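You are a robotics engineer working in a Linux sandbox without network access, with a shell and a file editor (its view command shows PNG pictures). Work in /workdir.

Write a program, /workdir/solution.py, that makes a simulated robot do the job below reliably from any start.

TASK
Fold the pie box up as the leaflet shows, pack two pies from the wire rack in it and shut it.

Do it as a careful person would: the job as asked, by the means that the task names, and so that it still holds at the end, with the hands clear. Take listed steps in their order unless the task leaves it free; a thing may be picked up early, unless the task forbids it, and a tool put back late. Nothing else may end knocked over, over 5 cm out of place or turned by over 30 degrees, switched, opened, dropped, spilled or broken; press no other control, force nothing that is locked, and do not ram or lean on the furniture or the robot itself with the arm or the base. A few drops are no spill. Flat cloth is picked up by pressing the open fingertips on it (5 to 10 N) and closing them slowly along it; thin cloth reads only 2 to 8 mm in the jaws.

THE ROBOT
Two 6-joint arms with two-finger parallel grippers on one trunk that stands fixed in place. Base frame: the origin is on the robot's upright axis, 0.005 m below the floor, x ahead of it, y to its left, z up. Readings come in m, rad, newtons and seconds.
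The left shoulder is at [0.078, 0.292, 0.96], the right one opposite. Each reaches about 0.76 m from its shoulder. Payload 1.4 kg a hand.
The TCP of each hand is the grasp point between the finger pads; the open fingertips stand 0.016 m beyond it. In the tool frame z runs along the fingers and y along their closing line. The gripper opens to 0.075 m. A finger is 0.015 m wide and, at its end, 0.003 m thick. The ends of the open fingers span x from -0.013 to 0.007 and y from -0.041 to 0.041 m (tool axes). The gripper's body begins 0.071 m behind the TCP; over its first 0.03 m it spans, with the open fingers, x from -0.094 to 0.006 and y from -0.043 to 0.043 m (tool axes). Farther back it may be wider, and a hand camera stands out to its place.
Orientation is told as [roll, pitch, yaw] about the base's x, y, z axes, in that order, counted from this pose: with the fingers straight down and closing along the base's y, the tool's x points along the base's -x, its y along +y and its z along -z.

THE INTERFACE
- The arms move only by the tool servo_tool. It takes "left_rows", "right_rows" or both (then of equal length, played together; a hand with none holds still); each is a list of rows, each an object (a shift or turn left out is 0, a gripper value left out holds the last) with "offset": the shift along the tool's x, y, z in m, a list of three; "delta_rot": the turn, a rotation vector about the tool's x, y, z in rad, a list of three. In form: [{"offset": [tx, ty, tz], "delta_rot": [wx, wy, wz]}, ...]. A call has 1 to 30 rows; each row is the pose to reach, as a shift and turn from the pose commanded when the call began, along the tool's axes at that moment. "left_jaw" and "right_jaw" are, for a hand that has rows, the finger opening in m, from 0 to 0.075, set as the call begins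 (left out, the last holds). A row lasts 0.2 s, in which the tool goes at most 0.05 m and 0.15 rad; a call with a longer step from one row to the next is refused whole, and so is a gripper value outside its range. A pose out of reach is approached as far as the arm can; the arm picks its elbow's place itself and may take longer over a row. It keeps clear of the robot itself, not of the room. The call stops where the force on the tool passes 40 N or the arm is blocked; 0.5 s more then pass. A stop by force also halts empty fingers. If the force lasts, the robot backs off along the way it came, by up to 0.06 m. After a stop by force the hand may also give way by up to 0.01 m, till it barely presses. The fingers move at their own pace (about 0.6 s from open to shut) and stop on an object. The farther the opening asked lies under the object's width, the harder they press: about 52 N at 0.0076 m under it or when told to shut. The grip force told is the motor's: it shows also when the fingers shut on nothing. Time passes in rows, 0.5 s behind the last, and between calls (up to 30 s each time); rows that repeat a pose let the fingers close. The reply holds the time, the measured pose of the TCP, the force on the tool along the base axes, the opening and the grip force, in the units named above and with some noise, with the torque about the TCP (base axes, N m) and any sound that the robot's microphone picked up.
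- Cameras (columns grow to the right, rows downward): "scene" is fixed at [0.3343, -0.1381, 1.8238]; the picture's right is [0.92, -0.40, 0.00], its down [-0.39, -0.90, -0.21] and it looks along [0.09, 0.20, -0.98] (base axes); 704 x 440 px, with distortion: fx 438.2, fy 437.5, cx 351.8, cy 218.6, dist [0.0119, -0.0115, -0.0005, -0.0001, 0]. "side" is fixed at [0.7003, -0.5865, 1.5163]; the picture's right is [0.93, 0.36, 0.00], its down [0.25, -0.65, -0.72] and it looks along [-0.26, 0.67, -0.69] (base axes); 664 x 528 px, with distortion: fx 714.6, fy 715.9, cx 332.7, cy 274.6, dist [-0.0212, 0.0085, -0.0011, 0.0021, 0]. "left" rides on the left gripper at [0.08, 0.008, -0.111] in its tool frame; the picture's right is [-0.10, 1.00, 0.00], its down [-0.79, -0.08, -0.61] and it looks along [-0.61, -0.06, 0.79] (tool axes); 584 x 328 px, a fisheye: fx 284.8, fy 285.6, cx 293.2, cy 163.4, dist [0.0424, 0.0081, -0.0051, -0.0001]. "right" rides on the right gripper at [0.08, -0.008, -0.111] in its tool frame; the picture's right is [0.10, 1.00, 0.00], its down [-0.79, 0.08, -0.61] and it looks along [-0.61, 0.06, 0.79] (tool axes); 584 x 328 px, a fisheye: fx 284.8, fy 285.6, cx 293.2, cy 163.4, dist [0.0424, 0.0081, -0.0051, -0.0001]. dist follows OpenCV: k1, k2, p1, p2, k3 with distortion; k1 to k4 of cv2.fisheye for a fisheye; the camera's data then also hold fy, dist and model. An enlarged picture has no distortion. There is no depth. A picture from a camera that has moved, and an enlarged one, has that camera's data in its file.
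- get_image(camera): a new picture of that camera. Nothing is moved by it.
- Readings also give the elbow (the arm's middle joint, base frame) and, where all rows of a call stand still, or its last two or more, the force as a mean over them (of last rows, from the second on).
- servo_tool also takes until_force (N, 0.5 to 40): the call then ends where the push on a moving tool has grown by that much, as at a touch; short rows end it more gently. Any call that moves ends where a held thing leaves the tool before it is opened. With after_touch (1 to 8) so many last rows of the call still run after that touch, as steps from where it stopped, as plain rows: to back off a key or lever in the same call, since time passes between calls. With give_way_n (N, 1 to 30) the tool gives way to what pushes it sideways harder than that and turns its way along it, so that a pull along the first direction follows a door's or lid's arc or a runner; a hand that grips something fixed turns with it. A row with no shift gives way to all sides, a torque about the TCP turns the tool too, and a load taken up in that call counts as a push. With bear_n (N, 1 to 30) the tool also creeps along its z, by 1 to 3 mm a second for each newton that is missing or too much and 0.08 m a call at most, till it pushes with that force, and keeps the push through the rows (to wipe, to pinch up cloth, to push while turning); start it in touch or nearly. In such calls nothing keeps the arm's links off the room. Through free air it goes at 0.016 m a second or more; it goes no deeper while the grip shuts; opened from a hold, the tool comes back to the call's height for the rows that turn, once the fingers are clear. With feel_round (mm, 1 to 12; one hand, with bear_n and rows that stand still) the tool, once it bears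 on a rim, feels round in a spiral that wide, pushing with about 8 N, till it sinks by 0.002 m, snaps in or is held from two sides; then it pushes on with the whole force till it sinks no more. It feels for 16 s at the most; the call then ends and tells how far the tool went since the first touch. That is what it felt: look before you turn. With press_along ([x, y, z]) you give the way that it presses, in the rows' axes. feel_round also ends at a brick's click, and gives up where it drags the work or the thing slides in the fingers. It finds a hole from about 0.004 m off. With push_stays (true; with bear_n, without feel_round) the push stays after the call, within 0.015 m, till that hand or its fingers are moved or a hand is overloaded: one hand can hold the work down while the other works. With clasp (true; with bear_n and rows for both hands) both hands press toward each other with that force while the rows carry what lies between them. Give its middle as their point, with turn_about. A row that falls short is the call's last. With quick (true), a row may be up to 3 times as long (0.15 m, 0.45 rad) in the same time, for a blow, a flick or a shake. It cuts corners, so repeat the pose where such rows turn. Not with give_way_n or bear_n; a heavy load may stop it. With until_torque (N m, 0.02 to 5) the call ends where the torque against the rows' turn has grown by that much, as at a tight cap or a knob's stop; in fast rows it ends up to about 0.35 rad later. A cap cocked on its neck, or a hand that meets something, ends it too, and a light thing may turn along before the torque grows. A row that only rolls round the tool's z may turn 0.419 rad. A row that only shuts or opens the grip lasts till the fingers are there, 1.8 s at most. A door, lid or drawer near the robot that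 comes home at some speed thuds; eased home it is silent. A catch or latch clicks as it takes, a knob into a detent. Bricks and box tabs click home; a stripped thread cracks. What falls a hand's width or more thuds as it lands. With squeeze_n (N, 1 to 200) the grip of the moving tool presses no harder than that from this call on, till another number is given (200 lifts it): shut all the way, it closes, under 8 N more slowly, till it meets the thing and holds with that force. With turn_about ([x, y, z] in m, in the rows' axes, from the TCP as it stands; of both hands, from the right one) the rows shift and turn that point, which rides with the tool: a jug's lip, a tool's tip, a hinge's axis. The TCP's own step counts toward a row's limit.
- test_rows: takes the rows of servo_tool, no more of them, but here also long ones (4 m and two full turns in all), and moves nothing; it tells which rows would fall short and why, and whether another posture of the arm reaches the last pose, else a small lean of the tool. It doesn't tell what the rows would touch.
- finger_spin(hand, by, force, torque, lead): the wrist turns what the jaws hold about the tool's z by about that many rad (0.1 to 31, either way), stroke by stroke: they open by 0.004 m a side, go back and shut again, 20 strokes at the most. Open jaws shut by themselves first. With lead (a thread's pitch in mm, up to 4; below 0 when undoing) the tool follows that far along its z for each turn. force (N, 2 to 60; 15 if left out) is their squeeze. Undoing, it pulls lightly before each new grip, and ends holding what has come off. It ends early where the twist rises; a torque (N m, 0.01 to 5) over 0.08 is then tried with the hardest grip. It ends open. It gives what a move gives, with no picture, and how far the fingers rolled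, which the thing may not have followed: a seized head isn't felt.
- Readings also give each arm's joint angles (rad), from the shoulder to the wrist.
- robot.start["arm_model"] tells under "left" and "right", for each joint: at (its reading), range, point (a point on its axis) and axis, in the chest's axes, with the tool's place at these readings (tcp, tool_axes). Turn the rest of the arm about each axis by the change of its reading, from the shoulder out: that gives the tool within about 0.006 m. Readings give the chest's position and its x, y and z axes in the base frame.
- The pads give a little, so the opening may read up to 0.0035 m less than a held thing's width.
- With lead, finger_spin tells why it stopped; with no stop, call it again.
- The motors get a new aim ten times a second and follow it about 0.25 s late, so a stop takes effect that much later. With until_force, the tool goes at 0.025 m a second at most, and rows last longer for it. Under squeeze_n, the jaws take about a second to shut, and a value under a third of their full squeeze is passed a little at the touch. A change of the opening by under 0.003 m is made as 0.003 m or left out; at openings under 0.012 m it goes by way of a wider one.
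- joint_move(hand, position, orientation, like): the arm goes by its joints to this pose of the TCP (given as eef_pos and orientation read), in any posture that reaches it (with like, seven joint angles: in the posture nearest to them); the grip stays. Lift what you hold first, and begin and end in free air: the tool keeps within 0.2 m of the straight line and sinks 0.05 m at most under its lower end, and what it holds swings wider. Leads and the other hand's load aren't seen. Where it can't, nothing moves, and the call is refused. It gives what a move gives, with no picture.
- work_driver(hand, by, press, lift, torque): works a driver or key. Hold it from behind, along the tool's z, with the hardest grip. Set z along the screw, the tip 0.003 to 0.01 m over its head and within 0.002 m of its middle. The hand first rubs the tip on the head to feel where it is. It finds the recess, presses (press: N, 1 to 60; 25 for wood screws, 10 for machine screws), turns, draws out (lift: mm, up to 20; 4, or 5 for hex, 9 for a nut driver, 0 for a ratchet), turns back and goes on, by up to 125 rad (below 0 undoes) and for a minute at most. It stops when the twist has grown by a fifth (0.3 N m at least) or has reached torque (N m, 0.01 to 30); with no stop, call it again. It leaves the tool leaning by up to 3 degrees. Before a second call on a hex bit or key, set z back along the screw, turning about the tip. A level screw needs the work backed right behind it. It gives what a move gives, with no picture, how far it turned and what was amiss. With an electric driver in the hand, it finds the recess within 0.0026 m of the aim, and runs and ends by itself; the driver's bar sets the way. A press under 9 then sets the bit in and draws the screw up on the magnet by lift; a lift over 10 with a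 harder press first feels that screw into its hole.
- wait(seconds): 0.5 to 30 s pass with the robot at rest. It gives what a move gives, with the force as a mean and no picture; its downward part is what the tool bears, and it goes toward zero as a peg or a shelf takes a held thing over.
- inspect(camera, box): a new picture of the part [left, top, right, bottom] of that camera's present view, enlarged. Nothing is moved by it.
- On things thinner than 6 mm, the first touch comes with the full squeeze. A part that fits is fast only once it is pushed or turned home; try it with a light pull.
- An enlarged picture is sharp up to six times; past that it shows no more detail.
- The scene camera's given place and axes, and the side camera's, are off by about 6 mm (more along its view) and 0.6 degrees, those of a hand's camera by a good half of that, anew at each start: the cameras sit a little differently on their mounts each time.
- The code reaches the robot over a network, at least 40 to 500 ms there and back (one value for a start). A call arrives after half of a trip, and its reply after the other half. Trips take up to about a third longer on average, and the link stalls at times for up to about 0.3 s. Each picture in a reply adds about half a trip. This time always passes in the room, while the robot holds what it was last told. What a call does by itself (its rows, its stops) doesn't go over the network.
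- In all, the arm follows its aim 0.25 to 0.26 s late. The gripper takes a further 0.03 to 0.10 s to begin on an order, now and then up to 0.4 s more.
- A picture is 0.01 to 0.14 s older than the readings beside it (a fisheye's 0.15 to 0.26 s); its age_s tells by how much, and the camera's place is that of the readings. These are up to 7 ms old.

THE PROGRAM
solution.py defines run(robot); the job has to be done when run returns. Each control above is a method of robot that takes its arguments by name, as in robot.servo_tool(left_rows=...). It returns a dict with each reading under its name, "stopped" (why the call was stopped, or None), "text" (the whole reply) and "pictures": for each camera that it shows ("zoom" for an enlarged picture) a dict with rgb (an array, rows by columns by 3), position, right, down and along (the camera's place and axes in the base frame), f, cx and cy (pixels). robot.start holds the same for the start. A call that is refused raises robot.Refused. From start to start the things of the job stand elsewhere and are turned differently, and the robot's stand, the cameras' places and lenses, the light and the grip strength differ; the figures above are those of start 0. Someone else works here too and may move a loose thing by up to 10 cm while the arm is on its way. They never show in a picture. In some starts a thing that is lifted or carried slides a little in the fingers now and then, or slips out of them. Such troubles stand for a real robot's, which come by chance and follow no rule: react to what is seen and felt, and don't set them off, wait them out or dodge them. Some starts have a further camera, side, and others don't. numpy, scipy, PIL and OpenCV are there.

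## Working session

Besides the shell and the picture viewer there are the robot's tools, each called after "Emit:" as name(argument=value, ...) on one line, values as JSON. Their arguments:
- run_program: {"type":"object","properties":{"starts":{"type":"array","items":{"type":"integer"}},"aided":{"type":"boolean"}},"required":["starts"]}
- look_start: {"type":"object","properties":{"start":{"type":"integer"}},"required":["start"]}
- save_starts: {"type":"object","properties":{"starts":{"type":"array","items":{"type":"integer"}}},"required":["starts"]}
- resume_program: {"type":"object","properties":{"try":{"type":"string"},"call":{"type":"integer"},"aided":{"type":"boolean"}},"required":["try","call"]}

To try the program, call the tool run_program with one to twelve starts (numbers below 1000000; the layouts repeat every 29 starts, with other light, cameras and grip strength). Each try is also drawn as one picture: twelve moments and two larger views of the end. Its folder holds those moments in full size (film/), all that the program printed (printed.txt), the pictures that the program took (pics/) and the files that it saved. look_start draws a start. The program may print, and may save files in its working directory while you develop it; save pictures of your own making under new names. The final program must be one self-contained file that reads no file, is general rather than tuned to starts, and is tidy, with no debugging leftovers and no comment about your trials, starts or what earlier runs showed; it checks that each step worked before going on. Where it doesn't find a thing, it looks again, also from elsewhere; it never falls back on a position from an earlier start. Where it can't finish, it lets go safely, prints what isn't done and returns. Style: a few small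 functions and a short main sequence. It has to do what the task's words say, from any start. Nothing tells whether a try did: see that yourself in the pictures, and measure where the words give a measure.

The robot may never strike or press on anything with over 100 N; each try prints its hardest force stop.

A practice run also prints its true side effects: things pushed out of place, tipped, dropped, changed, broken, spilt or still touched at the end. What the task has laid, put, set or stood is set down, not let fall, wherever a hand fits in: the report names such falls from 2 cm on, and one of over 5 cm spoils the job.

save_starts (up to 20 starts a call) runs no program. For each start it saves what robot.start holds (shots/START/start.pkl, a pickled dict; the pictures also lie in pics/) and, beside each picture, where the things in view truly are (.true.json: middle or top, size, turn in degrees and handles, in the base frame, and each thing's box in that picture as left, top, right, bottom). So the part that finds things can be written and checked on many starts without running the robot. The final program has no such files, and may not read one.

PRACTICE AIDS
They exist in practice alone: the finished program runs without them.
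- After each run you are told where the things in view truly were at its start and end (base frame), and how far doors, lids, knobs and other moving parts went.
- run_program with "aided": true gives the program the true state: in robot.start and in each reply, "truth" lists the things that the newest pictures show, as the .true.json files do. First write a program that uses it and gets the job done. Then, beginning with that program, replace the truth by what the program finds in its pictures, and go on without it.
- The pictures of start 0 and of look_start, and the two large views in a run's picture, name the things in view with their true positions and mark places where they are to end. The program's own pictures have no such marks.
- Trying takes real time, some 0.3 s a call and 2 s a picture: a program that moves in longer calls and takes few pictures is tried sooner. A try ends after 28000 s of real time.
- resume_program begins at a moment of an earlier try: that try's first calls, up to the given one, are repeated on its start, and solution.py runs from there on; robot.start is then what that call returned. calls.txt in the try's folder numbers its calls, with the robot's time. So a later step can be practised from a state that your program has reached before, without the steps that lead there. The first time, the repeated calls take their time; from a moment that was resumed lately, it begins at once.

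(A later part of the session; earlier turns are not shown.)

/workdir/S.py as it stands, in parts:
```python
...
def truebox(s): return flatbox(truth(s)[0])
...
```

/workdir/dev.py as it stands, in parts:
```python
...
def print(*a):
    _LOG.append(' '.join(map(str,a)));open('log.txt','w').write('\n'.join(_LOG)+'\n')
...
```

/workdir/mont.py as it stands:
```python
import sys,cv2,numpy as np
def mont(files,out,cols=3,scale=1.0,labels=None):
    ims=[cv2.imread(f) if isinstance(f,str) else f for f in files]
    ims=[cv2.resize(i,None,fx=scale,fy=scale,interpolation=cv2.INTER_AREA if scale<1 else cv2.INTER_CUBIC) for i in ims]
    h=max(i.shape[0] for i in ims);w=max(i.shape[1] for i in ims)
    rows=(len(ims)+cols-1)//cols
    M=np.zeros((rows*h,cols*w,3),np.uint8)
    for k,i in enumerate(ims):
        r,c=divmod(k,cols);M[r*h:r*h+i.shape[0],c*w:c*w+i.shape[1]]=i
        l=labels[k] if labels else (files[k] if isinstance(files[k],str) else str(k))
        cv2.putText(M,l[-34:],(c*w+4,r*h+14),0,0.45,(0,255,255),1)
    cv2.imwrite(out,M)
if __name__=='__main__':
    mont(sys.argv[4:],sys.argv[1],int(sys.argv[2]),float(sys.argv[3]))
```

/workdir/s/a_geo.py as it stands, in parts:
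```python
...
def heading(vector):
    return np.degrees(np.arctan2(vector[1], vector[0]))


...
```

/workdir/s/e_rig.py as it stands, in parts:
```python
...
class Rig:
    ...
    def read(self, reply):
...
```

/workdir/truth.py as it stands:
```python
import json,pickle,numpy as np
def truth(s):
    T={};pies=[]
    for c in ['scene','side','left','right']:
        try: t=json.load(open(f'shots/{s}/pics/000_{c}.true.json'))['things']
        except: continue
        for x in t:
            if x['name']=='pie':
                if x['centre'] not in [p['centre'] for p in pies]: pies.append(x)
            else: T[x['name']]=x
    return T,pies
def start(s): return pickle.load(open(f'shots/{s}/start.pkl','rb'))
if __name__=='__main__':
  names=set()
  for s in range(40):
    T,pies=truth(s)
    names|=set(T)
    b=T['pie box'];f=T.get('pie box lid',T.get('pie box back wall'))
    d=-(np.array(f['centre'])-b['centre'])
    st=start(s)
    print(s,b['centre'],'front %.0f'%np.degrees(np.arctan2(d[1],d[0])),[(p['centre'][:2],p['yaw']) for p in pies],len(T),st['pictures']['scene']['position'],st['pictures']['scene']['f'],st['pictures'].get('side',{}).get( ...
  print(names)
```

```bash
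cd /workdir && cat s/g_fold.py
```

```text
# ---------------------------------------------------------------- folding

FLIPS = (1, -1)
SIDES = ("left side", "right side")
EARS = ("left front ear", "right front ear", "left back ear", "right back ear")
FRONT = ("front wall", "wall top", "inner wall")
LID = ("back wall", "lid", "flap", "left wing", "right wing")
WINGS = LID[3:]


def other(hand):
    return HANDS[hand == "left"]


def upright(pitch, *rest):
    return (pitch / 60) ** 2


def holding_plans(rig, hand, xs):
    """Shut fingers that hold the blank down at a spot."""
    def aims(x, y, spin, roll, pitch):
        spot = place(rig.box.frame, [x, y, 0])
        aim = fingers(pose(rz(heading(spot - rig.arms[hand].foot) + 90 + spin), spot), (0, 0, 0), roll, 0, pitch, 1, -1)
        return [aim, raised(aim, 50)]
    return rig.plans(hand, aims, xs, (-35, 0, 35), (-90, -45, 0, 45, 90), (-35, -18, 0, 18, 35), (0, 15, 30), down=20,
                     dislike=lambda x, y, spin, roll, pitch: (y / 150) ** 2 + (roll ** 2 + pitch ** 2) / 8000
                     + 20 * (place(inv(rig.brink) @ rig.box.frame, [x, y, 0])[0] < 25))


def steadying_plans(rig):
    """Shut fingers that lie on the front wall's top with their slanted edge, leaning away from the lid."""
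    def aims(y, spin, lean):
        point = np.array([-14.0, 0, 3.5])
        aim = Aim(rig.box.frame @ pose(rz(spin) @ DOWN @ ry(lean), [65, y, 53]) @ pose(at=-point), point, 0)
        return [aim, raised(aim, 40)]
    return rig.plans("right", aims, (0, -25, 25), (0, -20, 20, -40, 40), (55, 48), touching=FRONT + EARS, down=20,
                     dislike=lambda y, spin, lean: (y / 80) ** 2 + (spin / 80) ** 2)


def either(rig, aims_of, *choices, **options):
    return sorted((plan for hand in HANDS for plan in rig.plans(hand, aims_of, *choices, **options)), key=lambda plan: plan.cost)


def hold_down(rig, plan, start, along=0, down=20):
    """One hand holds the box down while the other gets ready."""
    rig.approach(**{plan.hand: raised(plan.aims[0], 12), other(plan.hand): start})
    rig.press(plan.hand, plan.aims[0], (along, 0, -down))


def ease_off(rig, plan):
    rig.move(plan.hand, plan.aims[0], plan.aims[0], raised(plan.aims[0], 15))


def lift_edge(rig, hand, aim, edge, rolled):
    """One fingertip holds the flat card down; the other is squeezed against the edge and lifts it as the hand rolls."""
    foot = edge - 71.3
    rig.press(hand, aim(foot, 0, -2.6, 72), (0, 0, -20), beside=aim(foot - 2, 10, -2.6, 75))
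    rig.grip(hand, 0, squeeze=8)
    rig.move(hand, *[aim(foot + 1 + 8 * part, 0, rolled * part, 70.5 - 8 * part)
                     for part in np.linspace(0, 1, round(rolled / 2.5))], push=(0, 0, -20), jaw=0, squeeze=16)
    rep("lifted", hand)
    rig.move(hand, *[aim(foot + 9, 3, rolled - 2, rig.arms[hand].jaw)] * 2)
    rig.move(hand, aim(foot + 3, 10, rolled - 7, 66), aim(foot, 12, 0, 72), jaw=75)


def bend_edge(rig, hand, aim, edge, length, rolled):
    """Span the panel from its crease to its edge and roll the hand."""
    width = edge + 12
    rig.press(hand, aim(-5, 0, -2.6, width), (0, 0, -11), beside=aim(-8, 10, -2.6, width + 6))
    rig.move(hand, aim(-2, 0, rolled, rig.grip(hand, 0, squeeze=13)), push=(0, 0, -8), swing=0.08)
    rig.wait(2)
    rep("bent", hand)
    width = rig.arms[hand].jaw
    eased = max(0.62 * rolled - 11 - 0.38 * np.degrees(np.arccos(min(width / length, 1))), 0)
    rig.move(hand, aim(-2, 1, eased, width))
    rig.move(hand, *[aim(width / 3 - 25, 8, eased, 60 + width / 4)] * 2, aim(width / 2 - 30, 12, 0, 75), jaw=75)


def overbend(rig, hand, aim, length, angle):
    """One fingertip holds the card down inside while the other closes and pushes the panel far over."""
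    foot, reach = -length - 10, length - 9
    span = np.array([reach * cos(angle) - foot, reach * sin(angle)])
    steps = [(33, width) for width in np.linspace(length + 13, norm(span) + 6, 6)] + [(min(heading(span), 33), norm(span))]
    rig.press(hand, aim(foot, 0, -2.6, 72), (0, 0, -16), beside=aim(foot + 4, 10, -2.6, 75))
    for roll, width in steps:
        rig.move(hand, aim(foot, 0, roll, width), push=(0, 0, -22), jaw=width, swing=0.07)
        rep("over", hand)
    rig.wait(4)
    for width in (38, 50, 62, 75):
        rig.move(hand, aim(foot, 0, 33, width), push=(0, 0, -14), jaw=width)
    rig.move(hand, aim(foot + 4, 10, 0, 75))


def crease(rig, name, wanted):
    """Bend a panel of the lying blank a stage farther toward the angle that it shall keep, with one hand."""
    hinge, length, angle = rig.box.hinge(name), rig.box.length(name), rig.box.angles[name]
    edge, needed = length * cos(angle) + CARD * sin(angle), 1.58 * wanted + 14
    if angle < 7:
        rolled = 22.5
        keys, stroke, *values = [(edge - 73, 10, 0, 75), (edge - 62, 0, rolled, 62)], lift_edge, edge, rolled
    elif angle < 60:
        rolled = np.clip(needed - 30, 20, 48)
        keys, stroke, *values = [(-8, 10, 0, edge + 18), (-2, 0, rolled, edge)], bend_edge, edge, length, rolled
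    else:
        keys, stroke, *values = [(-length, 20, 0, 75), (-length - 10, 0, 33, 30)], overbend, length, needed
    cost, plan = best([either(rig, lambda *way: [fingers(hinge, (x, 0, z), *rest, *way, -1) for x, z, *rest in keys],
                             (0, -10, 10, 20), FLIPS, touching=(name,), down=22, dislike=lambda pitch, flip: abs(pitch) / 20)])
    yield cost

    def aim(x, z, roll, width):
        return fingers(hinge, (x, 0, z), roll, width, *plan.way, -1)
    rig.approach(**{plan.hand: aim(*keys[0])})
    stroke(rig, plan.hand, aim, *values)


def sprung(angle):
    """The angle that a crease keeps after it was held at this one."""
    return 0.63 * (angle - 14)


def pinch(box, name, grip, flip, askew=0, width=3):
    """Jaws on the two faces of a panel.

    A grip tells how far from the crease and how far along it the fingers end, and from which side they come.
    """
    angle, (radius, along, side) = box.angles[name], grip
    return fingers(box.hinge(name), (radius * cos(angle), along, radius * sin(angle)), max(angle, askew) - 90, width,
                   side * flip, flip)


def drag(rig, spots, shift, touching=()):
    """Bear on a lying thing with shut fingers at one of the spots and slide it over the table."""
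    def aims(hand, spot, spin, tilt):
        rot = rz(heading(spot + shift / 2 - rig.arms[hand].foot)) @ ry(-tilt) @ rz(90 + spin)
        return [fingers(pose(rot, spot + part * shift), (0, 0, 0), 0, 0, 0, 1) for part in (0, 0.5, 1)]
    _, plan = best(*([rig.plans(hand, aims, [hand], spots, (0, 45, -45, 90, -90), range(0, 61, 10), touching=touching, down=12,
                                dislike=lambda hand, spot, spin, tilt: upright(tilt) + abs(spin) / 300)] for hand in HANDS))
    hand, (start, _, end) = plan.hand, plan.aims
    rig.approach(**{hand: raised(start, 25)})
    rig.press(hand, start, (0, 0, -10))
    rig.move(hand, start, start, push=(4.5 * unit(shift) - [0, 0, 10]) @ rig.box.frame[:3, :3])
    rig.move(hand, end, end, push=(4.5 * unit(shift) - [0, 0, 10]) @ rig.box.frame[:3, :3], step=8)
    rep("dragged", hand, snap=True)
    rig.move(hand, end, end, end)
    rig.move(hand, raised(end, 25))


def shift_box(rig, frame):
    """Take the box by a standing side and slide it to another place."""
    boxes = [Box(one, rig.box.angles) for one in through([rig.box.frame, frame], 40, 0.2)]

    def aims(name, side, flip):
        return [pinch(box, name, (24, 0, side), flip) for box in boxes]
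    standing = [name for name in SIDES if rig.box.angles[name] > 55]
    _, plan = best([either(rig, aims, standing, (0, 15, -15, 30, -30), FLIPS, touching=SIDES, boxes=boxes)])
    steps = plan.aims
    rig.approach(**{plan.hand: drawn_back(steps[0], 45)._replace(width=34)})
    rig.move(plan.hand, steps[0])
    rig.grip(plan.hand, 0)
    rig.move(plan.hand, *[raised(aim, 3) for aim in steps], steps[-1], step=12, swing=0.06)
    rig.grip(plan.hand, 25)
    rig.move(plan.hand, drawn_back(steps[-1], 45))
    rig.box = boxes[-1]


def tip_box(rig, name, end):
    """Take the box by a side and tip it over a wall's crease, so that the table folds that wall."""
    hinge = rig.box.hinge(name)
    boxes = [Box(hinge @ pose(ry(angle)) @ inv(hinge) @ rig.box.frame, {**rig.box.angles, name: max(angle, rig.box.angles[name])})
             for angle in np.linspace(0, end, round(end / 8))]

    def aims(side, along, lean, flip):
        return [pinch(box, side, (18, along, lean), flip) for box in boxes]
    cost, plan = best([either(rig, aims, SIDES, (0, -20, 20), (0, 15, -15, 30, -30, 40, -40), FLIPS, touching=SIDES, boxes=boxes)])
    yield cost
    steps = plan.aims
    rig.approach(**{plan.hand: drawn_back(steps[0], 50)._replace(width=34)})
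    rig.move(plan.hand, steps[0])
    rig.grip(plan.hand, 0)
    rig.force(**{plan.hand: steps[1:] + steps[-1:]})
    rig.wait(2)
    rig.move(plan.hand, *steps[::-1], swing=0.08)
    rep("down", plan.hand, snap=True)
    rig.grip(plan.hand, 25)
    rig.move(plan.hand, drawn_back(steps[0], 50))
    rig.box.angles[name] = sprung(end)


def turn_panel(rig, name, ends, grips, touching=()):
    """Take a panel by its faces and turn it about its crease while the other hand holds the box down.

    Jaws that start askew turn the panel as they shut, which spares the wrist some of the turn.
    """
    box, start = rig.box, rig.box.angles[name]
    spots = [-30, 0, 30] + [-200, -150, -95] * int(box.angles["back wall"] < 6) + [95, 160] * int(box.angles["front wall"] < 6)

    def aims(end, grip, flip, askew, count=5):
        ready = pinch(box, name, grip, flip, askew, 34 + 0.8 * askew)
        return [drawn_back(ready, 45), ready] + [pinch(box.folded({name: angle}), name, grip, flip)
                                                 for angle in np.linspace(start + askew, end, count)]

    def dislike(end, grip, flip, askew):
        return ends.index(end) * 0.7 + grips.index(grip) / len(grips) / 3 + askew / 150
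    works = [rig.plans(hand, aims, ends, grips, FLIPS, (0, 25, 45), touching=(name, *touching), dislike=dislike) for hand in HANDS]
    cost, work, hold = best(*((work, holding_plans(rig, other(work[0].hand), spots)) for work in works if work))
    yield cost
    (end, grip, flip, askew), (back, ready, taken, *turned) = work.way, aims(*work.way, 10)
    hold_down(rig, hold, back, down=16)
    rig.move(work.hand, ready)
    rep("ready", work.hand, snap=True)
    rig.move(work.hand, taken, step=8, jaw=20 + askew / 4)
    rig.grip(work.hand, 0)
    rep("shut", work.hand)
    rig.move(work.hand, *turned, swing=0.13)
    rig.force(**{work.hand: turned[-1:] * 2})
    rig.wait(2)
    rep("turned", work.hand, snap=True)
    rig.box = box.folded({name: sprung(end)})
    eased = [pinch(box.folded({name: angle}), name, grip, flip) for angle in np.linspace(end, max(sprung(end), start + askew), 9)]
    rig.move(work.hand, *eased, swing=0.14)
    rig.grip(work.hand, 18)
    rig.move(work.hand, drawn_back(eased[-1], 45))
    ease_off(rig, hold)


def fold_in(rig, name):
    """Fold an ear or a wing so far over that it stays square; where the wrist can't turn that far, part of the way."""
    up = np.sign(rig.box.hinge(name)[2, 1])
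    radius, along, touching = (43, 5, ()) if name in EARS else (31, 5, LID[1:3])
    return turn_panel(rig, name, [160] + [end for end in (135, 105) if sprung(end) > rig.box.angles[name] + 15],
                      [(radius, along * up, (90 + lean) * up) for lean in (0, -10, 10, -20, 20, -30)], touching)


def fold_flap(rig):
    """The flap is left springy, so that it clamps the shut lid."""
    return turn_panel(rig, "flap", [104], [(20, 0, side) for side in (0, 20, -20, 40, -40, 60, -60)])


# The upper fingertip (x, z), the hand's roll and its opening, from the front wall's crease.
CURL = [(120, 22, -35, 0), (90, 22, -40, 0), (76, 52, -45, 15), (57, 73, -45, 30), (34, 86, -45, 44), (12, 90, -45, 44),
        (-3, 90, -43, 44), (-13, 83, -40, 44), (-17, 72, -35, 44), (-18, 62, -30, 44), (-20, 55, -25, 50), (-25, 52, -20, 56),
        (-32, 51, -15, 62), (-39, 47, -10, 70), (-41, 40, -6, 74), (-39, 33, -3, 70), (-36, 27, 0, 65), (-33, 21, 0, 59),
        (-29, 16, 0, 51), (-26, 12, 0, 45)]


def roll_front(rig):
    """One finger holds the front wall up, the other rolls the inner wall over the ears; a pinch takes its tabs to the slots."""
    def aims(*way, path=CURL):
        return [fingers(rig.box.hinge("front wall"), (x, 0, z), roll, width, *way, -1) for x, z, roll, width in path]
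    cost, work, hold = best([rig.plans("right", lambda *way: aims(*way)[::3], (-10, 0, 10, 20, 30), FLIPS,
                                      touching=FRONT + EARS[:2], dislike=upright),
                            holding_plans(rig, "left", (-45, -32, -20))])
    yield cost
    steps = aims(*work.way)
    hold_down(rig, hold, drawn_back(steps[0], 25), down=22)
    rig.force(right=steps)
    rig.move("right", *aims(*work.way, path=[(-8, 10, 0, 10)]), jaw=30)
    rig.grip("right", 0)
    rep("pinch", "right")
    rig.grip("right", 30)
    rig.box = rig.box.folded(dict.fromkeys(FRONT, 90))
    ease_off(rig, hold)


def press_tabs(rig):
    """Press on the wall's top over each tab."""
    def aims(roll, flip):
        return [fingers(rig.box.hinge("front wall") @ pose(rz(90), [-3.2, y, 52]), (0, 0, 0), roll, 0, 0, flip) for y in (-40, 40)]
    cost, plan = best([either(rig, aims, (0, -15, 15), FLIPS, touching=FRONT + EARS, down=22, dislike=upright)])
    yield cost
    rig.approach(**{plan.hand: raised(plan.aims[0], 15)})
    for aim in plan.aims:
        rig.press(plan.hand, aim, (0, 0, -12))
        rig.move(plan.hand, aim, aim, push=(0, 0, -24))
        rep("tab", plan.hand)
        rig.move(plan.hand, aim, aim, raised(aim, 15))


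def behind(box, wall, name, radius, gap=CARD + 1):
    """A spot on the outer face of a panel, so far from its crease, as seen from the crease of a wall."""
    return place(inv(box.hinge(wall)) @ box.hinge(name) @ pose(ry(-box.angles[name])), [radius, 0, -gap])


def astride(frame, upper, lower, *way):
    """A hand with its two fingertips at two spots, or with the upper one there where it would lie too flat."""
    span = (lower - upper)[::2]
    return fingers(frame, upper, max(heading(span), -62), min(norm(span), 74), *way, -1)


def shut_lid(rig):
    """The left hand brings back wall and lid over and holds them; the right tucks the flap in behind the front wall."""
    box, sag = rig.box, rig.box.angles["lid"]
    swing = [(wall, sag, 62 * (sag < 25)) for wall in np.linspace(box.angles["back wall"] - 6, 91, 6)]
    swing += [(91, sag, radius) for radius in (20, 40) if sag >= 25] + [(91, lid, 62) for lid in np.arange(56, sag + 6, -8)[::-1]]
    tuck = [(63, flap) for flap in np.linspace(box.angles["flap"], 104, 7)] + [(lid, 104) for lid in (63, 63, 66, 69, 72, 74)]
    leave = [(76, 2), (78, 4), (80, 7), (81, 10), (82, 14), (83, 20), (84, 30)]

    def pushers(steps, *way):
        bent = [(box.folded({"back wall": wall, "lid": lid}), radius) for wall, lid, radius in steps]
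        return [astride(box.hinge("back wall"), behind(one, "back wall", "lid", radius), behind(one, "back wall", "back wall", 38, 0), *way)
                for one, radius in bent]

    def tuckers(*way):
        spots = [behind(box.folded({"back wall": 90, "lid": lid, "flap": flap}), "front wall", "flap", 32) for lid, flap in tuck]
        spots += [spots[-1] + [away, 0, 2 + away / 2] for _, away in leave]
        return [fingers(box.hinge("front wall"), spot, max(-25 - 4 * i, -50), 0, *way) for i, spot in enumerate(spots)]
    cost, left, right = best([
        rig.plans("left", lambda *way: [drawn_back(*pushers(swing[:1], *way), 70), *pushers(swing[::3] + [(91, 90, 62)], *way)],
                  (0, 15, -15, 30, -30), FLIPS, touching=LID + EARS, dislike=upright),
        rig.plans("right", lambda *way: tuckers(*way)[::6], (0, 15, -15, 30, -30), FLIPS, touching=FRONT + EARS, dislike=upright)])
    more, _, hold = best([[left], steadying_plans(rig)])
    yield max(cost, more)

    def holding(lids):
        return pushers([(91, lid, 62) for lid in lids], *left.way)
    steps, tucks = pushers(swing, *left.way), tuckers(*right.way)
    hold_down(rig, hold, drawn_back(steps[0], 70), along=-5, down=18)
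    rig.force(left=steps)
    ease_off(rig, hold)
    rig.move("right", drawn_back(raised(hold.aims[0], 15), 70))
    rep("released", "left", snap=True)
    rig.force(left=holding([60, 63, 63]))
    rig.travel({"right": rig.arms["right"].solve(drawn_back(tucks[0], 30).tool)})
    rig.force(left=holding([lid for lid, _ in tuck + leave]), right=tucks, most=27)
    rep("tucked", "left", snap=True)
    *steps, shut = holding([87, 89])
    rig.force(left=[*steps, shut], most=27)
    rig.wait(5)
    rep("pressed", "left", snap=True)
    rig.move("left", shut, shut, raised(shut, 30), step=5)
    rig.box = box.folded(dict.fromkeys(LID, 90))
    rep("up", "left", snap=True)
```

```bash
cd /workdir && cat s/h_pies.py s/i_main.py dev.py t.py dry.py build.py S.py last.sh
```

```text
# ---------------------------------------------------------------- packing

PITCHES = (0, 10, -10, 20, -20, 30, 40)


def pie_grip(frame, width, pitch, flip):
    return drawn_back(fingers(frame, (0, 0, 8), 0, width, pitch, flip), -9)


def picking_cost(rig, pie):
    plans = either(rig, lambda *way: [pie_grip(pie, 75, *way), raised(pie_grip(pie, 75, *way), 55)], PITCHES, FLIPS,
                   touching=("rack", 0, 1), dislike=upright)
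    return plans[0].cost if plans else np.inf


def pull_rack(rig):
    """Draw the rack toward the arms until they reach its pies."""
    pies = [pie for pie in rig.pies if norm((pie - rig.rack)[:3, 3]) < 70]
    shifts = grid(range(-280, 1, 20), range(-160, 261, 20), [0])
    paths = pose(at=np.multiply.outer(np.linspace(0, 1, 6), shifts)) @ rig.rack
    outline = rim(oblong(*RACK), 15)[:, 0]
    gaps = room(rig, paths, outline, outline, rig.box.solids() + rig.obstacles(["rack", 0, 1]))
    shifts = shifts[gaps.min(0) >= min(gaps[0, 0], 20)]
    costs = [max(picking_cost(rig, pose(at=shift) @ pie) for pie in pies) + norm(shift) / 300 for shift in shifts]
    yield min(costs)
    shift = shifts[np.argmin(costs)]
    slide_rack(rig, shift)
    rig.pies = [pose(at=shift) @ pie if any(pie is one for one in pies) else pie for pie in rig.pies]


def slide_rack(rig, shift):
    spots = [(x, y, 2.5) for x in (-83, 0, 83) for y in (-45, 0, 45)]
    drag(rig, place(rig.rack, spots), shift, ("rack",))
    rig.rack = pose(at=shift) @ rig.rack


def return_rack(rig, home):
    yield 0
    slide_rack(rig, (home - rig.rack)[:3, 3])


def pack_pie(rig, index):
    """Set a pie down in the box, along one of its sides."""
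    def bed(spin):
        return rig.box.frame @ pose(rz(spin), [-5, 33 - 66 * index, 9.5])

    def aims(spin, *way):
        take, put = pie_grip(rig.pies[index], 75, *way), pie_grip(bed(spin), 58, *way)
        over = [raised(aim, put.tool[2, 3] + 62 - aim.tool[2, 3]) for aim in (take, put)]
        return [take, *(put._replace(tool=tool) for tool in between(over[0].tool, over[1].tool, 6)), put]
    cost, plan = best([either(rig, aims, (90, -90), PITCHES, FLIPS, touching=("rack", index), dislike=lambda spin, *way: upright(*way))])
    yield cost
    hand, (take, *over, put) = plan.hand, plan.aims
    rig.approach(**{hand: over[0]._replace(width=75)})
    rig.move(hand, take, step=10)
    rig.grip(hand, 0, squeeze=4)
    rig.wait(1.5)
    rep("pie %.1f" % rig.reply[hand + "_grasp_force"], hand, snap=True)
    rig.move(hand, *over, over[-1])
    rig.move(hand, raised(put, 10), step=10)
    rig.move(hand, put, step=3)
    rep("set", hand, snap=True)
    rig.grip(hand, 58)
    rig.move(hand, over[-1], step=10)
    rig.pies[index] = bed(plan.way[0])


# ---------------------------------------------------------------- the job

HANDY = np.array([385, 150, -85])      # x, y and heading at which both arms reach all of the box


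def room(rig, frames, outline, feet, solids):
    """For each frame, how far a thing's outline there stays from other things, and its feet from the table's edge."""
    return np.minimum(clearance(place(frames, outline), 0, solids), place(inv(rig.brink) @ frames, feet)[..., 0].min(-1))


def free_places(rig):
    """Places (x, y, heading) to which the box can be slid, the handiest first."""
    box = rig.box
    here = np.r_[box.frame[:2, 3], heading(box.frame[:, 0])]
    turnable = max(box.angles[side] for side in SIDES) > 55
    places = grid(range(325, 466, 20), range(-20, 321, 34), range(-115, -44, 10) if turnable else here[2:])
    paths = np.linspace(here, places, 8)
    outline, feet = Box(pose(), box.angles).edges()[::8, 0], np.r_[grid([-69, 69], [-82, 82], [0]), grid([-180, 150], [0], [0])]
    gaps = room(rig, pose(rz(paths[..., 2]), paths * [1, 1, 0] + [0, 0, box.frame[2, 3]]), outline, feet, [COLUMN, *rig.obstacles()])
    places = places[(gaps.min(0) >= min(gaps[0, 0], 5) - 3) & (gaps[-1] > 15)]
    return places[np.argsort(norm((places - HANDY) / [35, 70, 16], axis=1) + norm((places - here) / [100, 150, 40], axis=1))]


def make_way(rig, step, args):
    """Slide the box to where the arms can do a step with ease."""
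    def frame(x, y, angle):
        return pose(rz(angle), [x, y, rig.box.frame[2, 3]])

    def cost(where):
        trial = copy(rig)
        trial.box = Box(where, rig.box.angles)
        with suppress(Trouble):
            return next(step(trial, *args))
        return np.inf
    least, goal = cost(rig.box.frame) - 1.5, None
    for tried, spot in enumerate(free_places(rig)[:80] if least > 1.5 else []):
        if least < 1.5 + tried / 15:
            break
        least, goal = min((least, goal), (cost(frame(*spot)), spot), key=lambda option: option[0])
    rep("way %.1f %s" % (least, goal), plain=True)
    for _ in range(0 if goal is None else 5):
        here = np.r_[rig.box.frame[:2, 3], heading(rig.box.frame[:, 0])]
        if max(rig.box.angles[side] for side in SIDES) > 55:
            if norm(goal - here) < 10:
                break
            shift_box(rig, frame(*(here + (goal - here) / np.ceil(abs(goal - here)[2] / 60 + 0.01))))
        else:
            if norm((goal - here)[:2]) < 18:
                break
            shift = (goal - here) * [1, 1, 0]
            drag(rig, place(rig.box.frame, grid([-90, -40, 0, 40], [-45, 0, 45], [0])), shift)
            rig.box = Box(pose(at=shift) @ rig.box.frame, rig.box.angles)
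        look(rig)


def attempt(rig, what, done, step, *args, tries=4):
    """Repeat a step, looking again each time, until it is done."""
    for _ in range(tries):
        if done():
            return
        try:
            rep("== " + what, plain=True)
            make_way(rig, step, args)
            for _ in step(rig, *args):
                rep("go", plain=True)
        except Trouble as trouble:
            rep("TROUBLE %s" % trouble, *HANDS, trouble=True)
            rig.let_go()
        look(rig)
        if "pie" in what or "rack" in what:
            rig.approach()
            look_at_rack(rig)
    if not done():
        raise Trouble(what)


def job(rig):
    def past(name, angle):
        return lambda: rig.box.angles[name] > angle
    for name in sorted(SIDES, key=lambda side: rig.box.hinge(side)[0, 3]):
        attempt(rig, name, past(name, 82), crease, name, 88, tries=8)
    for name in EARS:
        attempt(rig, name, past(name, 85), fold_in, name)
    attempt(rig, "front wall", past("front wall", 16), tip_box, "front wall", 55)
    attempt(rig, "inner wall", past("front wall", 78), roll_front)
    attempt(rig, "tabs", lambda: rig.clicks > 1, press_tabs, tries=2)
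    attempt(rig, "back wall", past("back wall", 34), tip_box, "back wall", 84)
    for name in WINGS:
        attempt(rig, name, past(name, 85), fold_in, name)
    attempt(rig, "flap", past("flap", 42), fold_flap)
    home = rig.home = getattr(rig, "home", rig.rack)

    def packed(pie):
        return (np.abs(place(inv(rig.box.frame), pie[:3, 3])) < 60).all()
    attempt(rig, "rack", lambda: all(packed(pie) or picking_cost(rig, pie) < 2.5 for pie in rig.pies), pull_rack)
    for index in (0, 1):
        attempt(rig, "pies", lambda: packed(rig.pies[index]), pack_pie, index)
    attempt(rig, "rack back", lambda: norm((rig.rack - home)[:3, 3]) < 25, return_rack, home)
    attempt(rig, "lid", past("lid", 84), shut_lid)
import pickle,time,re,traceback,base64,zlib
np.set_printoptions(precision=1,suppress=True,linewidth=200)
_LOG=[];_print=print
def print(*a):
    _LOG.append(' '.join(map(str,a)));open('log.txt','w').write('\n'.join(_LOG)+'\n')
SH={'left side':'LS','right side':'RS','left front ear':'LF','right front ear':'RF','left back ear':'LB','right back ear':'RB','front wall':'FW','wall top':'WT','inner wall':'IW','back wall':'BW','lid':'LID','flap':'FL','left wing':'LW','right wing':'RW'}
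TN={'flap':' lid flap','left wing':' left lid wing','right wing':' right lid wing','base':''}
CEN={'base':(0,0),'back wall':(-94.7,0),'front wall':(94.8,0),'lid':(-184.2,0),'left side':(0,-107.2),'right side':(0,107.2)}
class D: ang={};told={};B=None;G=None;ims=[];rig=None;pies=[];tilt=0;calls=0;shots=[];ck={};plan='';T={};troubles=0;rack=None;snaps=[]
def upd(r):
    T={t['name']:t for t in r.get('truth',[])};nm=lambda k:'pie box'+TN.get(k,' '+k)
    D.pies=[t for t in r.get('truth',[]) if t['name']=='pie'] or D.pies;D.rack=T.get('wire rack',D.rack)
    D.ang.update({k:T[nm(k)]['now'] for k in SH if nm(k) in T})
    D.T={**D.T,**T} if 'time' not in r else T;T=D.T
    if 'pie box' in T:
        b=T['pie box'];D.tilt=b['tilt'];m=Box(pose(),D.ang);n=[k for k in CEN if nm(k) in T]
        a=np.array([complex(*place(m.panel(k),[*CEN[k],0])[:2]) for k in n]);c=np.array([complex(*T[nm(k)]['centre'][:2]) for k in n])*1000
        y0=heading(D.B[:3,0]) if D.B is not None else 0;q=np.exp(1j*np.radians((b['yaw']-y0)%180-90+y0))
        q=np.sum((c-c.mean())*np.conj(a-a.mean()))+q*2000*(D.B is not None);q/=abs(q)+1e-9;o=c.mean()-q*a.mean()
        D.B=pose(rz(np.degrees(np.angle(q))),[o.real,o.imag,(b['centre'][2]+sum(b['foot_top_z']))/3*1000])
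class Proxy:
    def __init__(s,robot,start): s.r=robot;s.start=start;s.Refused=robot.Refused
    def __getattr__(s,n):
        def f(**k):
            r=getattr(s.r,n)(**k);D.calls+=1;upd(r)
            ex=[l for l in r['text'].split('\n') if re.search('click|sound|heard|thud|stopped|reach',l)]
            if ex: print('NOTE c%d'%D.calls,[e[:170] for e in ex])
            return r
        return f
def note(*a): pass
SNAP=[0,0,{}];f0=lambda v:' '.join('%d'%round(x) for x in v)
def rep(label='',*hs,plain=False,**k):
    o=label;rig=D.rig
    if o.startswith('plan'): D.plan=re.sub(r'np\.\w+|[\'()]','',o);return
    if o=='go': o=D.plan
    if not plain:
        o+=' c%d'%D.calls
        if D.G is not None:
            d=inv(rig.box.frame)@D.G@D.B;ch={k:v for k,v in D.ang.items() if abs(v-D.told.get(k,0))>1.9};D.told.update(ch)
            o+=' [%s] %.0f/%.0f |'%(f0(d[:3,3]),heading(d[:3,0]),D.tilt)+' '.join('%s%.0f'%(SH[k],v) for k,v in ch.items())
        for h in hs: a=rig.arms[h];R=rig.box.frame[:3,:3].T;o+=' |e[%s] w%.0f P[%s]'%(f0(R@(place(a.now(),[0,0,16])-place(a.true(a.goal),[0,0,16]))),a.jaw,f0(R@a.push(a.load+a.goal-a.joints,[0,0,14])))
    print(o)
    if k.get('trouble'):
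        snap(label[:30]);D.troubles+=1
        if D.troubles>3: raise RuntimeError('enough')
    if k.get('snap') and SNAP[0]:
        SNAP[1]+=1
        if SNAP[1]%SNAP[0]==0: snap(label,**SNAP[2])
def snap(label='',cam='side',p=(-20,0,40),half=150):
    rig=D.rig;im=rig.view(cam,None if cam in HANDS else place(rig.box.frame,p)+grid([-half,half],[0],[0]).tolist()+0 if 0 else place(rig.box.frame,p)+half*np.r_[np.eye(3),-np.eye(3)]).picture['rgb']
    im=cv2.resize(im[...,::-1],None,fx=400/im.shape[1],fy=400/im.shape[1],interpolation=cv2.INTER_AREA);im=cv2.copyMakeBorder(im,0,400,0,0,0)[:316].copy()
    cv2.putText(im,label+' c%d'%D.calls,(3,13),0,0.4,(0,255,255),1);D.ims.append(im)
    L=D.ims+[0*im]*(-len(D.ims)%4 if len(D.ims)>4 else 0);cv2.imwrite('snaps.jpg',np.vstack([np.hstack(L[i:i+4]) for i in range(0,len(L),4)]))
def pack(v): return {**v.picture,'rgb':cv2.imencode('.jpg',v.picture['rgb'],[1,97,7,0x111111])[1]},v.camera
def checkpoint(rig):
    st={k:v for k,v in rig.robot.start.items() if k not in('pictures','truth')}
    st['pictures']={c:{**p,'rgb':p['rgb'].shape} for c,p in rig.robot.start['pictures'].items()}
    D.ck[round(rig.reply['time'],1)]=pickle.dumps(dict(start=st,arms={h:vars(a) for h,a in rig.arms.items()},box=vars(rig.box),D={k:getattr(D,k) for k in('ang','B','G','calls')},
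        rig={k:v for k,v in vars(rig).items() if k not in('robot','arms','box','reply')}))
def true_look(rig):
    V=box_views(rig);T=D.G@D.B;T[2,3]=rig.box.frame[2,3]
    D.shots.append(dict(views=[pack(v) for v in V],balls=[a.balls(a.joints,a.jaw) for a in rig.arms.values()],guess=vars(rig.box).copy(),true=(T,dict(D.ang)),tilt=D.tilt,call=D.calls))
    rig.wait(.5);rep('look t%d'%rig.reply['time']);rig.box=Box(T,D.ang);checkpoint(rig)
def setup(robot):
    t=robot.start.get('time',0)
    if t==0:
        upd(robot.start);rig=D.rig=Rig(Proxy(robot,robot.start));survey(rig)
        if D.B is not None: D.G=rig.box.frame@inv(D.B)
        look(rig);return rig
    CK=pickle.loads(zlib.decompress(base64.b64decode(STATES)));q=np.array(robot.start['left_joint angles'])[JOINTS]
    c=min((pickle.loads(c) for tt,c in CK if abs(tt-t)<3),key=lambda c:norm(c['arms']['left']['joints']-q))
    for p in c['start']['pictures'].values(): p['rgb']=np.zeros(p['rgb'],np.uint8)
    rig=D.rig=Rig(Proxy(robot,c['start']));vars(rig).update(c['rig']);vars(rig.box).update(c['box'])
    for h,a in rig.arms.items(): vars(a).update(c['arms'][h])
    for k,v in c['D'].items(): setattr(D,k,v)
    rig.read(robot.start);rep('resume');return rig
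def run(robot):
    try: main(robot)
    except Exception as e: print('EXC',repr(e),[(f.name,f.lineno) for f in traceback.extract_tb(e.__traceback__)])
    pickle.dump(D.ck,open('ck.pkl','wb'));pickle.dump(D.shots,open('shots.pkl','wb'))
    with suppress(Exception): print('END',[(f0(place(inv(D.B),np.array(p['centre'])*1000)),p['tilt']) for p in D.pies],' '.join('%s%.0f'%(SH[k],v) for k,v in D.ang.items()));D.rig.approach();snap('end',half=130)
look=true_look
def main(robot):
    job(setup(robot))
# dry run with an ideal robot: checks planning and placement over layouts
import S
from S import *
from multiprocessing import Pool
import warnings,traceback;warnings.simplefilter('ignore')
def one(s):
    V=sviews(s);F=truebox(s);T,pies=truth(s);log=[];t0=time.time()
    rig=Rig(R0(start(s)));rig.box=Box(F);rig.brink=find_brink(V,F)[0];rig.leaflet=find_leaflet(V,F,rig.brink)[0]
    rig.pies=[pose(rz(p['yaw']),[*np.array(p['centre'][:2])*1000,F[2,3]+20]) for p in pies];d=(rig.pies[1]-rig.pies[0])[:3,3]
    rig.rack=pose(rz(heading(d)),rig.pies[0][:3,3]+d/2-[0,0,10])
    def play(tracks,loads={},**o):
        for h,t in tracks.items():
            a=rig.arms[h];a.goal=a.joints=a.order=t[-1];a.jaw=o.get(h+'_jaw',a.jaw/1000)*1000
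            if o.get('squeeze_n',200)<20: a.jaw=44
    rig.play=play;rig.wait=lambda s:0
    for a in rig.arms.values(): a.error[9:12]=np.random.default_rng(s).normal(0,.04,3)
    def rep(t='',*a,**k):
        if t.startswith('=='): log.append(' '+''.join(w[0] for w in t.split()[1:])+t[-1])
        if t.startswith('way'): log.append(re.sub(r'\.? +',',',t[4:].replace(' None','').replace('.]',']')) if 'None' not in t or float(t.split()[1])>2 else '')
        if t.startswith('TROUBLE'): log.append('!'+','.join(f.name for f in traceback.extract_tb(sys.exc_info()[2])[1:]))
    S.rep=rep;S.look=S.look_at_rack=lambda r:0
    def cr(r,n,w):
        yield from CR(r,n,w)
        r.box=r.box.folded({n:{0:13,13:38,38:70,70:87.5}[r.box.angles[n]]})
    S.crease=cr
    try: job(rig)
    except Trouble as e: log.append(' FAIL %s'%e)
    return f"{s} t{time.time()-t0:.0f} br{heading(rig.brink[:,0]):.0f}:"+re.sub(r' [a-z]+(?= |$)','',''.join(log))
CR=crease
for r in Pool(2).imap(one,eval(sys.argv[1])): print(r,flush=True)
# usage: build.py [run_startN:call ...]  -> embeds those checkpoints
import sys,glob,pickle,zlib,base64
src=''.join(open(f).read() for f in sorted(glob.glob('s/[a-y]_*.py'))+['dev.py','t.py'])
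CK=[]
for a in sys.argv[1:]:
    r,s,c=a.split(':');K=pickle.load(open(f'runs/{r}_start{s}/ck.pkl','rb'));m=[(t,k) for t,k in K.items() if pickle.loads(k)['D']['calls']==int(c)];assert m,a;CK+=m
    print(a,m[0][0],[l[:60] for l in open(f'runs/{r}_start{s}/calls.txt') if l.split()[0].strip(':.')==c])
src+=f"\nSTATES={base64.b64encode(zlib.compress(pickle.dumps(CK)))!r}\n"
open('solution.py','w').write(src);compile(src,'s','exec')
import glob,time,pickle,json,sys,os
os.environ.setdefault('OMP_NUM_THREADS','1');os.environ.setdefault('OPENBLAS_NUM_THREADS','1')
from truth import truth,start
from mont import mont
def rep(*a,**k): pass
def note(*a,**k): pass
for f in sorted(glob.glob('/workdir/s/[a-z]_*.py')): exec(compile(open(f).read(),f,'exec'))
np.set_printoptions(precision=2,suppress=True,linewidth=200)
LOC={'pie box':(0,0),'pie box back wall':(-94.7,0),'pie box front wall':(94.8,0),'pie box lid':(-184.2,0),'pie box lid flap':(-269.1,0),'pie box wall top':(123.7,0),'pie box left side':(0,-107.2),'pie box right side':(0,107.2),'pie box left lid wing':(-187.2,-96.2),'pie box right lid wing':(-187.2,96.2),'pie box left back ear':(-94.2,-107.1),'pie box right back ear':(-94.2,107.1),'pie box left front ear':(95.1,-106.8),'pie box right front ear':(95.1,106.8),'pie box inner wall':(151.8,0)}
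def flatbox(T):
    n=[k for k in LOC if k in T]
    a=np.array([complex(*LOC[k]) for k in n]);b=np.array([complex(*T[k]['centre'][:2]) for k in n])*1000
    r=np.sum((b-b.mean())*np.conj(a-a.mean()));r/=abs(r);o=b.mean()-r*a.mean()
    return pose(rz(np.degrees(np.angle(r))),[o.real,o.imag,(T['pie box']['centre'][2]+sum(T['pie box']['foot_top_z']))/3*1000])
def truebox(s): return flatbox(truth(s)[0])
def diff(A,B): d=inv(A)@B;return np.r_[d[:3,3],heading(d[:3,0])]
def loadpic(f):
    c=json.load(open(f.replace('.png','.json')));c['rgb']=cv2.imread(f)[...,::-1].copy();return c
class R0:
    def __init__(s,st): s.start=st

def sviews(s,fix=True):
    st=start(s);rig=Rig(R0(st));rig.read(st)
    b=[a.balls(a.joints,a.jaw) for a in rig.arms.values()]+[(BEAM,np.full(len(BEAM),70))]
    c,r=map(np.concatenate,zip(*b))
    return [View(st['pictures'][k],camera_pose(st['pictures'][k]),c,r) for k in('scene','side')]
def plan_img(V,z,S=4.2):
    X,Y=np.meshgrid(np.arange(920,20,-S),np.arange(720,-600,-S),indexing='ij');P=np.stack([X,Y,0*X+z],-1)
    im=None
    for v in V:
        i=sample(v.shade,v.spots(P))[...,:3];im=i if im is None else np.where(np.isnan(im),i,im)
    im=np.exp(im);im=np.nan_to_num(im*150/np.nanmedian(im[...,0])).clip(0,255).astype(np.uint8)[...,::-1].copy()
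    return im,lambda p:np.int32(np.stack([(720-p[...,1])/S,(920-p[...,0])/S],-1))
def out(s,r='058'): return pickle.load(open(f'runs/{r}_start{s}/out.pkl','rb'))
def mkview(rig,pic,cam,J={}):
    for h,j in J.items(): rig.arms[h].joints=j
    b=[a.balls(a.joints,a.jaw) for a in rig.arms.values()]+[(BEAM,np.full(len(BEAM),70))]
    a=rig.arms.get(cam)
    return View(pic,a.camera(a.joints,a.slack,a.error) if a else rig.mounts[cam]@camera_pose(pic),*map(np.concatenate,zip(*b)))
def mktours(rig,o):
    T=[]
    for h,(P,J,Sl) in zip(HANDS,o['tours']):
        rig.arms[h].jaw=0
        T.append((np.array([mkview(rig,p,h,{**o['J'],h:j}) for p,j in zip(P,J)]),J,Sl))
    return T
def draw(v,box=None,m=None,k=1):
    im=v.picture['rgb'][...,::-1].copy();im[np.isnan(v.shade[...,0])]//=2;im=cv2.resize(im,None,fx=k,fy=k)
    if box is not None:
        e=box.edges()
        for p in v.spots(e[box.shown(e,v.camera[:3,3]),0]): cv2.circle(im,np.int32((p+.5)*k),k-1,(0,0,255),-1)
    if m is not None:
        for p in m.spots: cv2.circle(im,np.int32((p+.5)*k),k-1,(255,0,0),-1)
    return im
d=$(ls -dt runs/*/ | head -1); echo $d; cut -c1-230 $d/log.txt | sed 's/\. /  /g; s/\.\]/]/g; s/  */ /g; s/\[ /[/g; s/-0 /0 /g; s/ tilt 0//'; rm -f v/s.jpg; [ -f $d/snaps.jpg ] && cp $d/snaps.jpg v/s.jpg; date
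tail -1 $d/calls.txt
```

```bash
cd /workdir; python3 - <<'E'
s=open('dry.py').read()
s=s.replace("rig.play=play;","rig.clicks=2;rig.play=play;").replace("log.append(' FAIL %s'%e)","log.append(' FAIL:%s'%str(e).replace(' ','_'))")
open('dry.py','w').write(s)
E
time python3 dry.py "[1,2,3,5,15,12,25,7]"
```

```text
1 t38 br-5: lwg1.2,[385,150,-85]
2 t62 br55: lfer0.9,[385,184,-85] rfer1.9,[405,218,-85] bwl1.0,[385,184,-85] rwg0.8,[385,184,-75]
3 t30 br-0: lse1.1,[445,184,-81.12] rfer1.6,[445,218,-85] iwl1.7,[445,184,-85] bwl!tip_box,move,track bwl!tip_box,move,track bwl!tip_box,move,track bwl!tip_box,move,track FAIL:back_wall
5 t68 br44: rfer1.7,[385,116,-85] rwg1.7,[365,150,-85] ps1.6,[385,218,-95]
15 t37 br-9: lse1.7,[,445,252,-121.77] rfer1.6,[425,184,-95] rwg1.1,[425,150,-85]
12 t41 br2:
25 t62 br56: lfer0.5,[385,150,-75] rwg0.7,[365,184,-75]
7 t66 br41: rfer1.7,[385,116,-85] rwg1.5,[385,150,-85]
real	3m32.553s
user	6m35.456s
sys	0m2.753s
```

```bash
cd /workdir && cat > x.py <<'E'
from S import *
for s in range(29):
    F=truebox(s);T,p=truth(s)
    r=T.get('wire rack');print(s,F[:3,3].round(),round(heading(F[:,0])),'rack',(np.array(r['centre'][:2])*1000).round() if r else None,r and r['yaw'])
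E
python3 x.py
```

```text
0 [496. 166. 737.] -23 rack None None
1 [352. 151. 725.] -67 rack [ 427. -157.] 93.0
2 [491. 314. 726.] -43 rack None None
3 [512. 124. 738.] -81 rack [ 473. -109.] -110.0
4 [486. 115. 727.] -107 rack [ 414. -119.] -114.0
5 [430. 155. 727.] -58 rack None None
6 [514.  36. 727.] -70 rack None None
7 [481.  89. 723.] -59 rack None None
8 [443. -99. 725.] -95 rack [ 541. -444.] -171.0
9 [359. 168. 723.] -99 rack None None
10 [390. 142. 739.] -67 rack None None
11 [449. 189. 724.] -96 rack [ 443. -182.] 78.0
12 [376. 159. 727.] -86 rack [ 425. -138.] 130.0
13 [443.  43. 729.] -82 rack None None
14 [513. 131. 730.] -80 rack [ 470. -119.] -86.0
15 [454. 128. 736.] -122 rack None None
16 [488. 158. 730.] -53 rack None None
17 [397. 125. 732.] -72 rack None None
18 [447.  84. 730.] -33 rack None None
19 [328. 138. 734.] -80 rack None None
20 [444. 188. 728.] -113 rack [ 380. -110.] 10.0
21 [431.  26. 726.] -83 rack [ 631. -265.] -123.0
22 [426. 158. 734.] -62 rack [ 352. -119.] -125.0
23 [484. 187. 734.] -77 rack None None
24 [451. 182. 740.] -40 rack None None
25 [538. 225. 722.] -9 rack None None
26 [339. 125. 734.] -67 rack None None
27 [409. 227. 724.] 103 rack None None
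28 [417. 153. 736.] -68 rack None None
```

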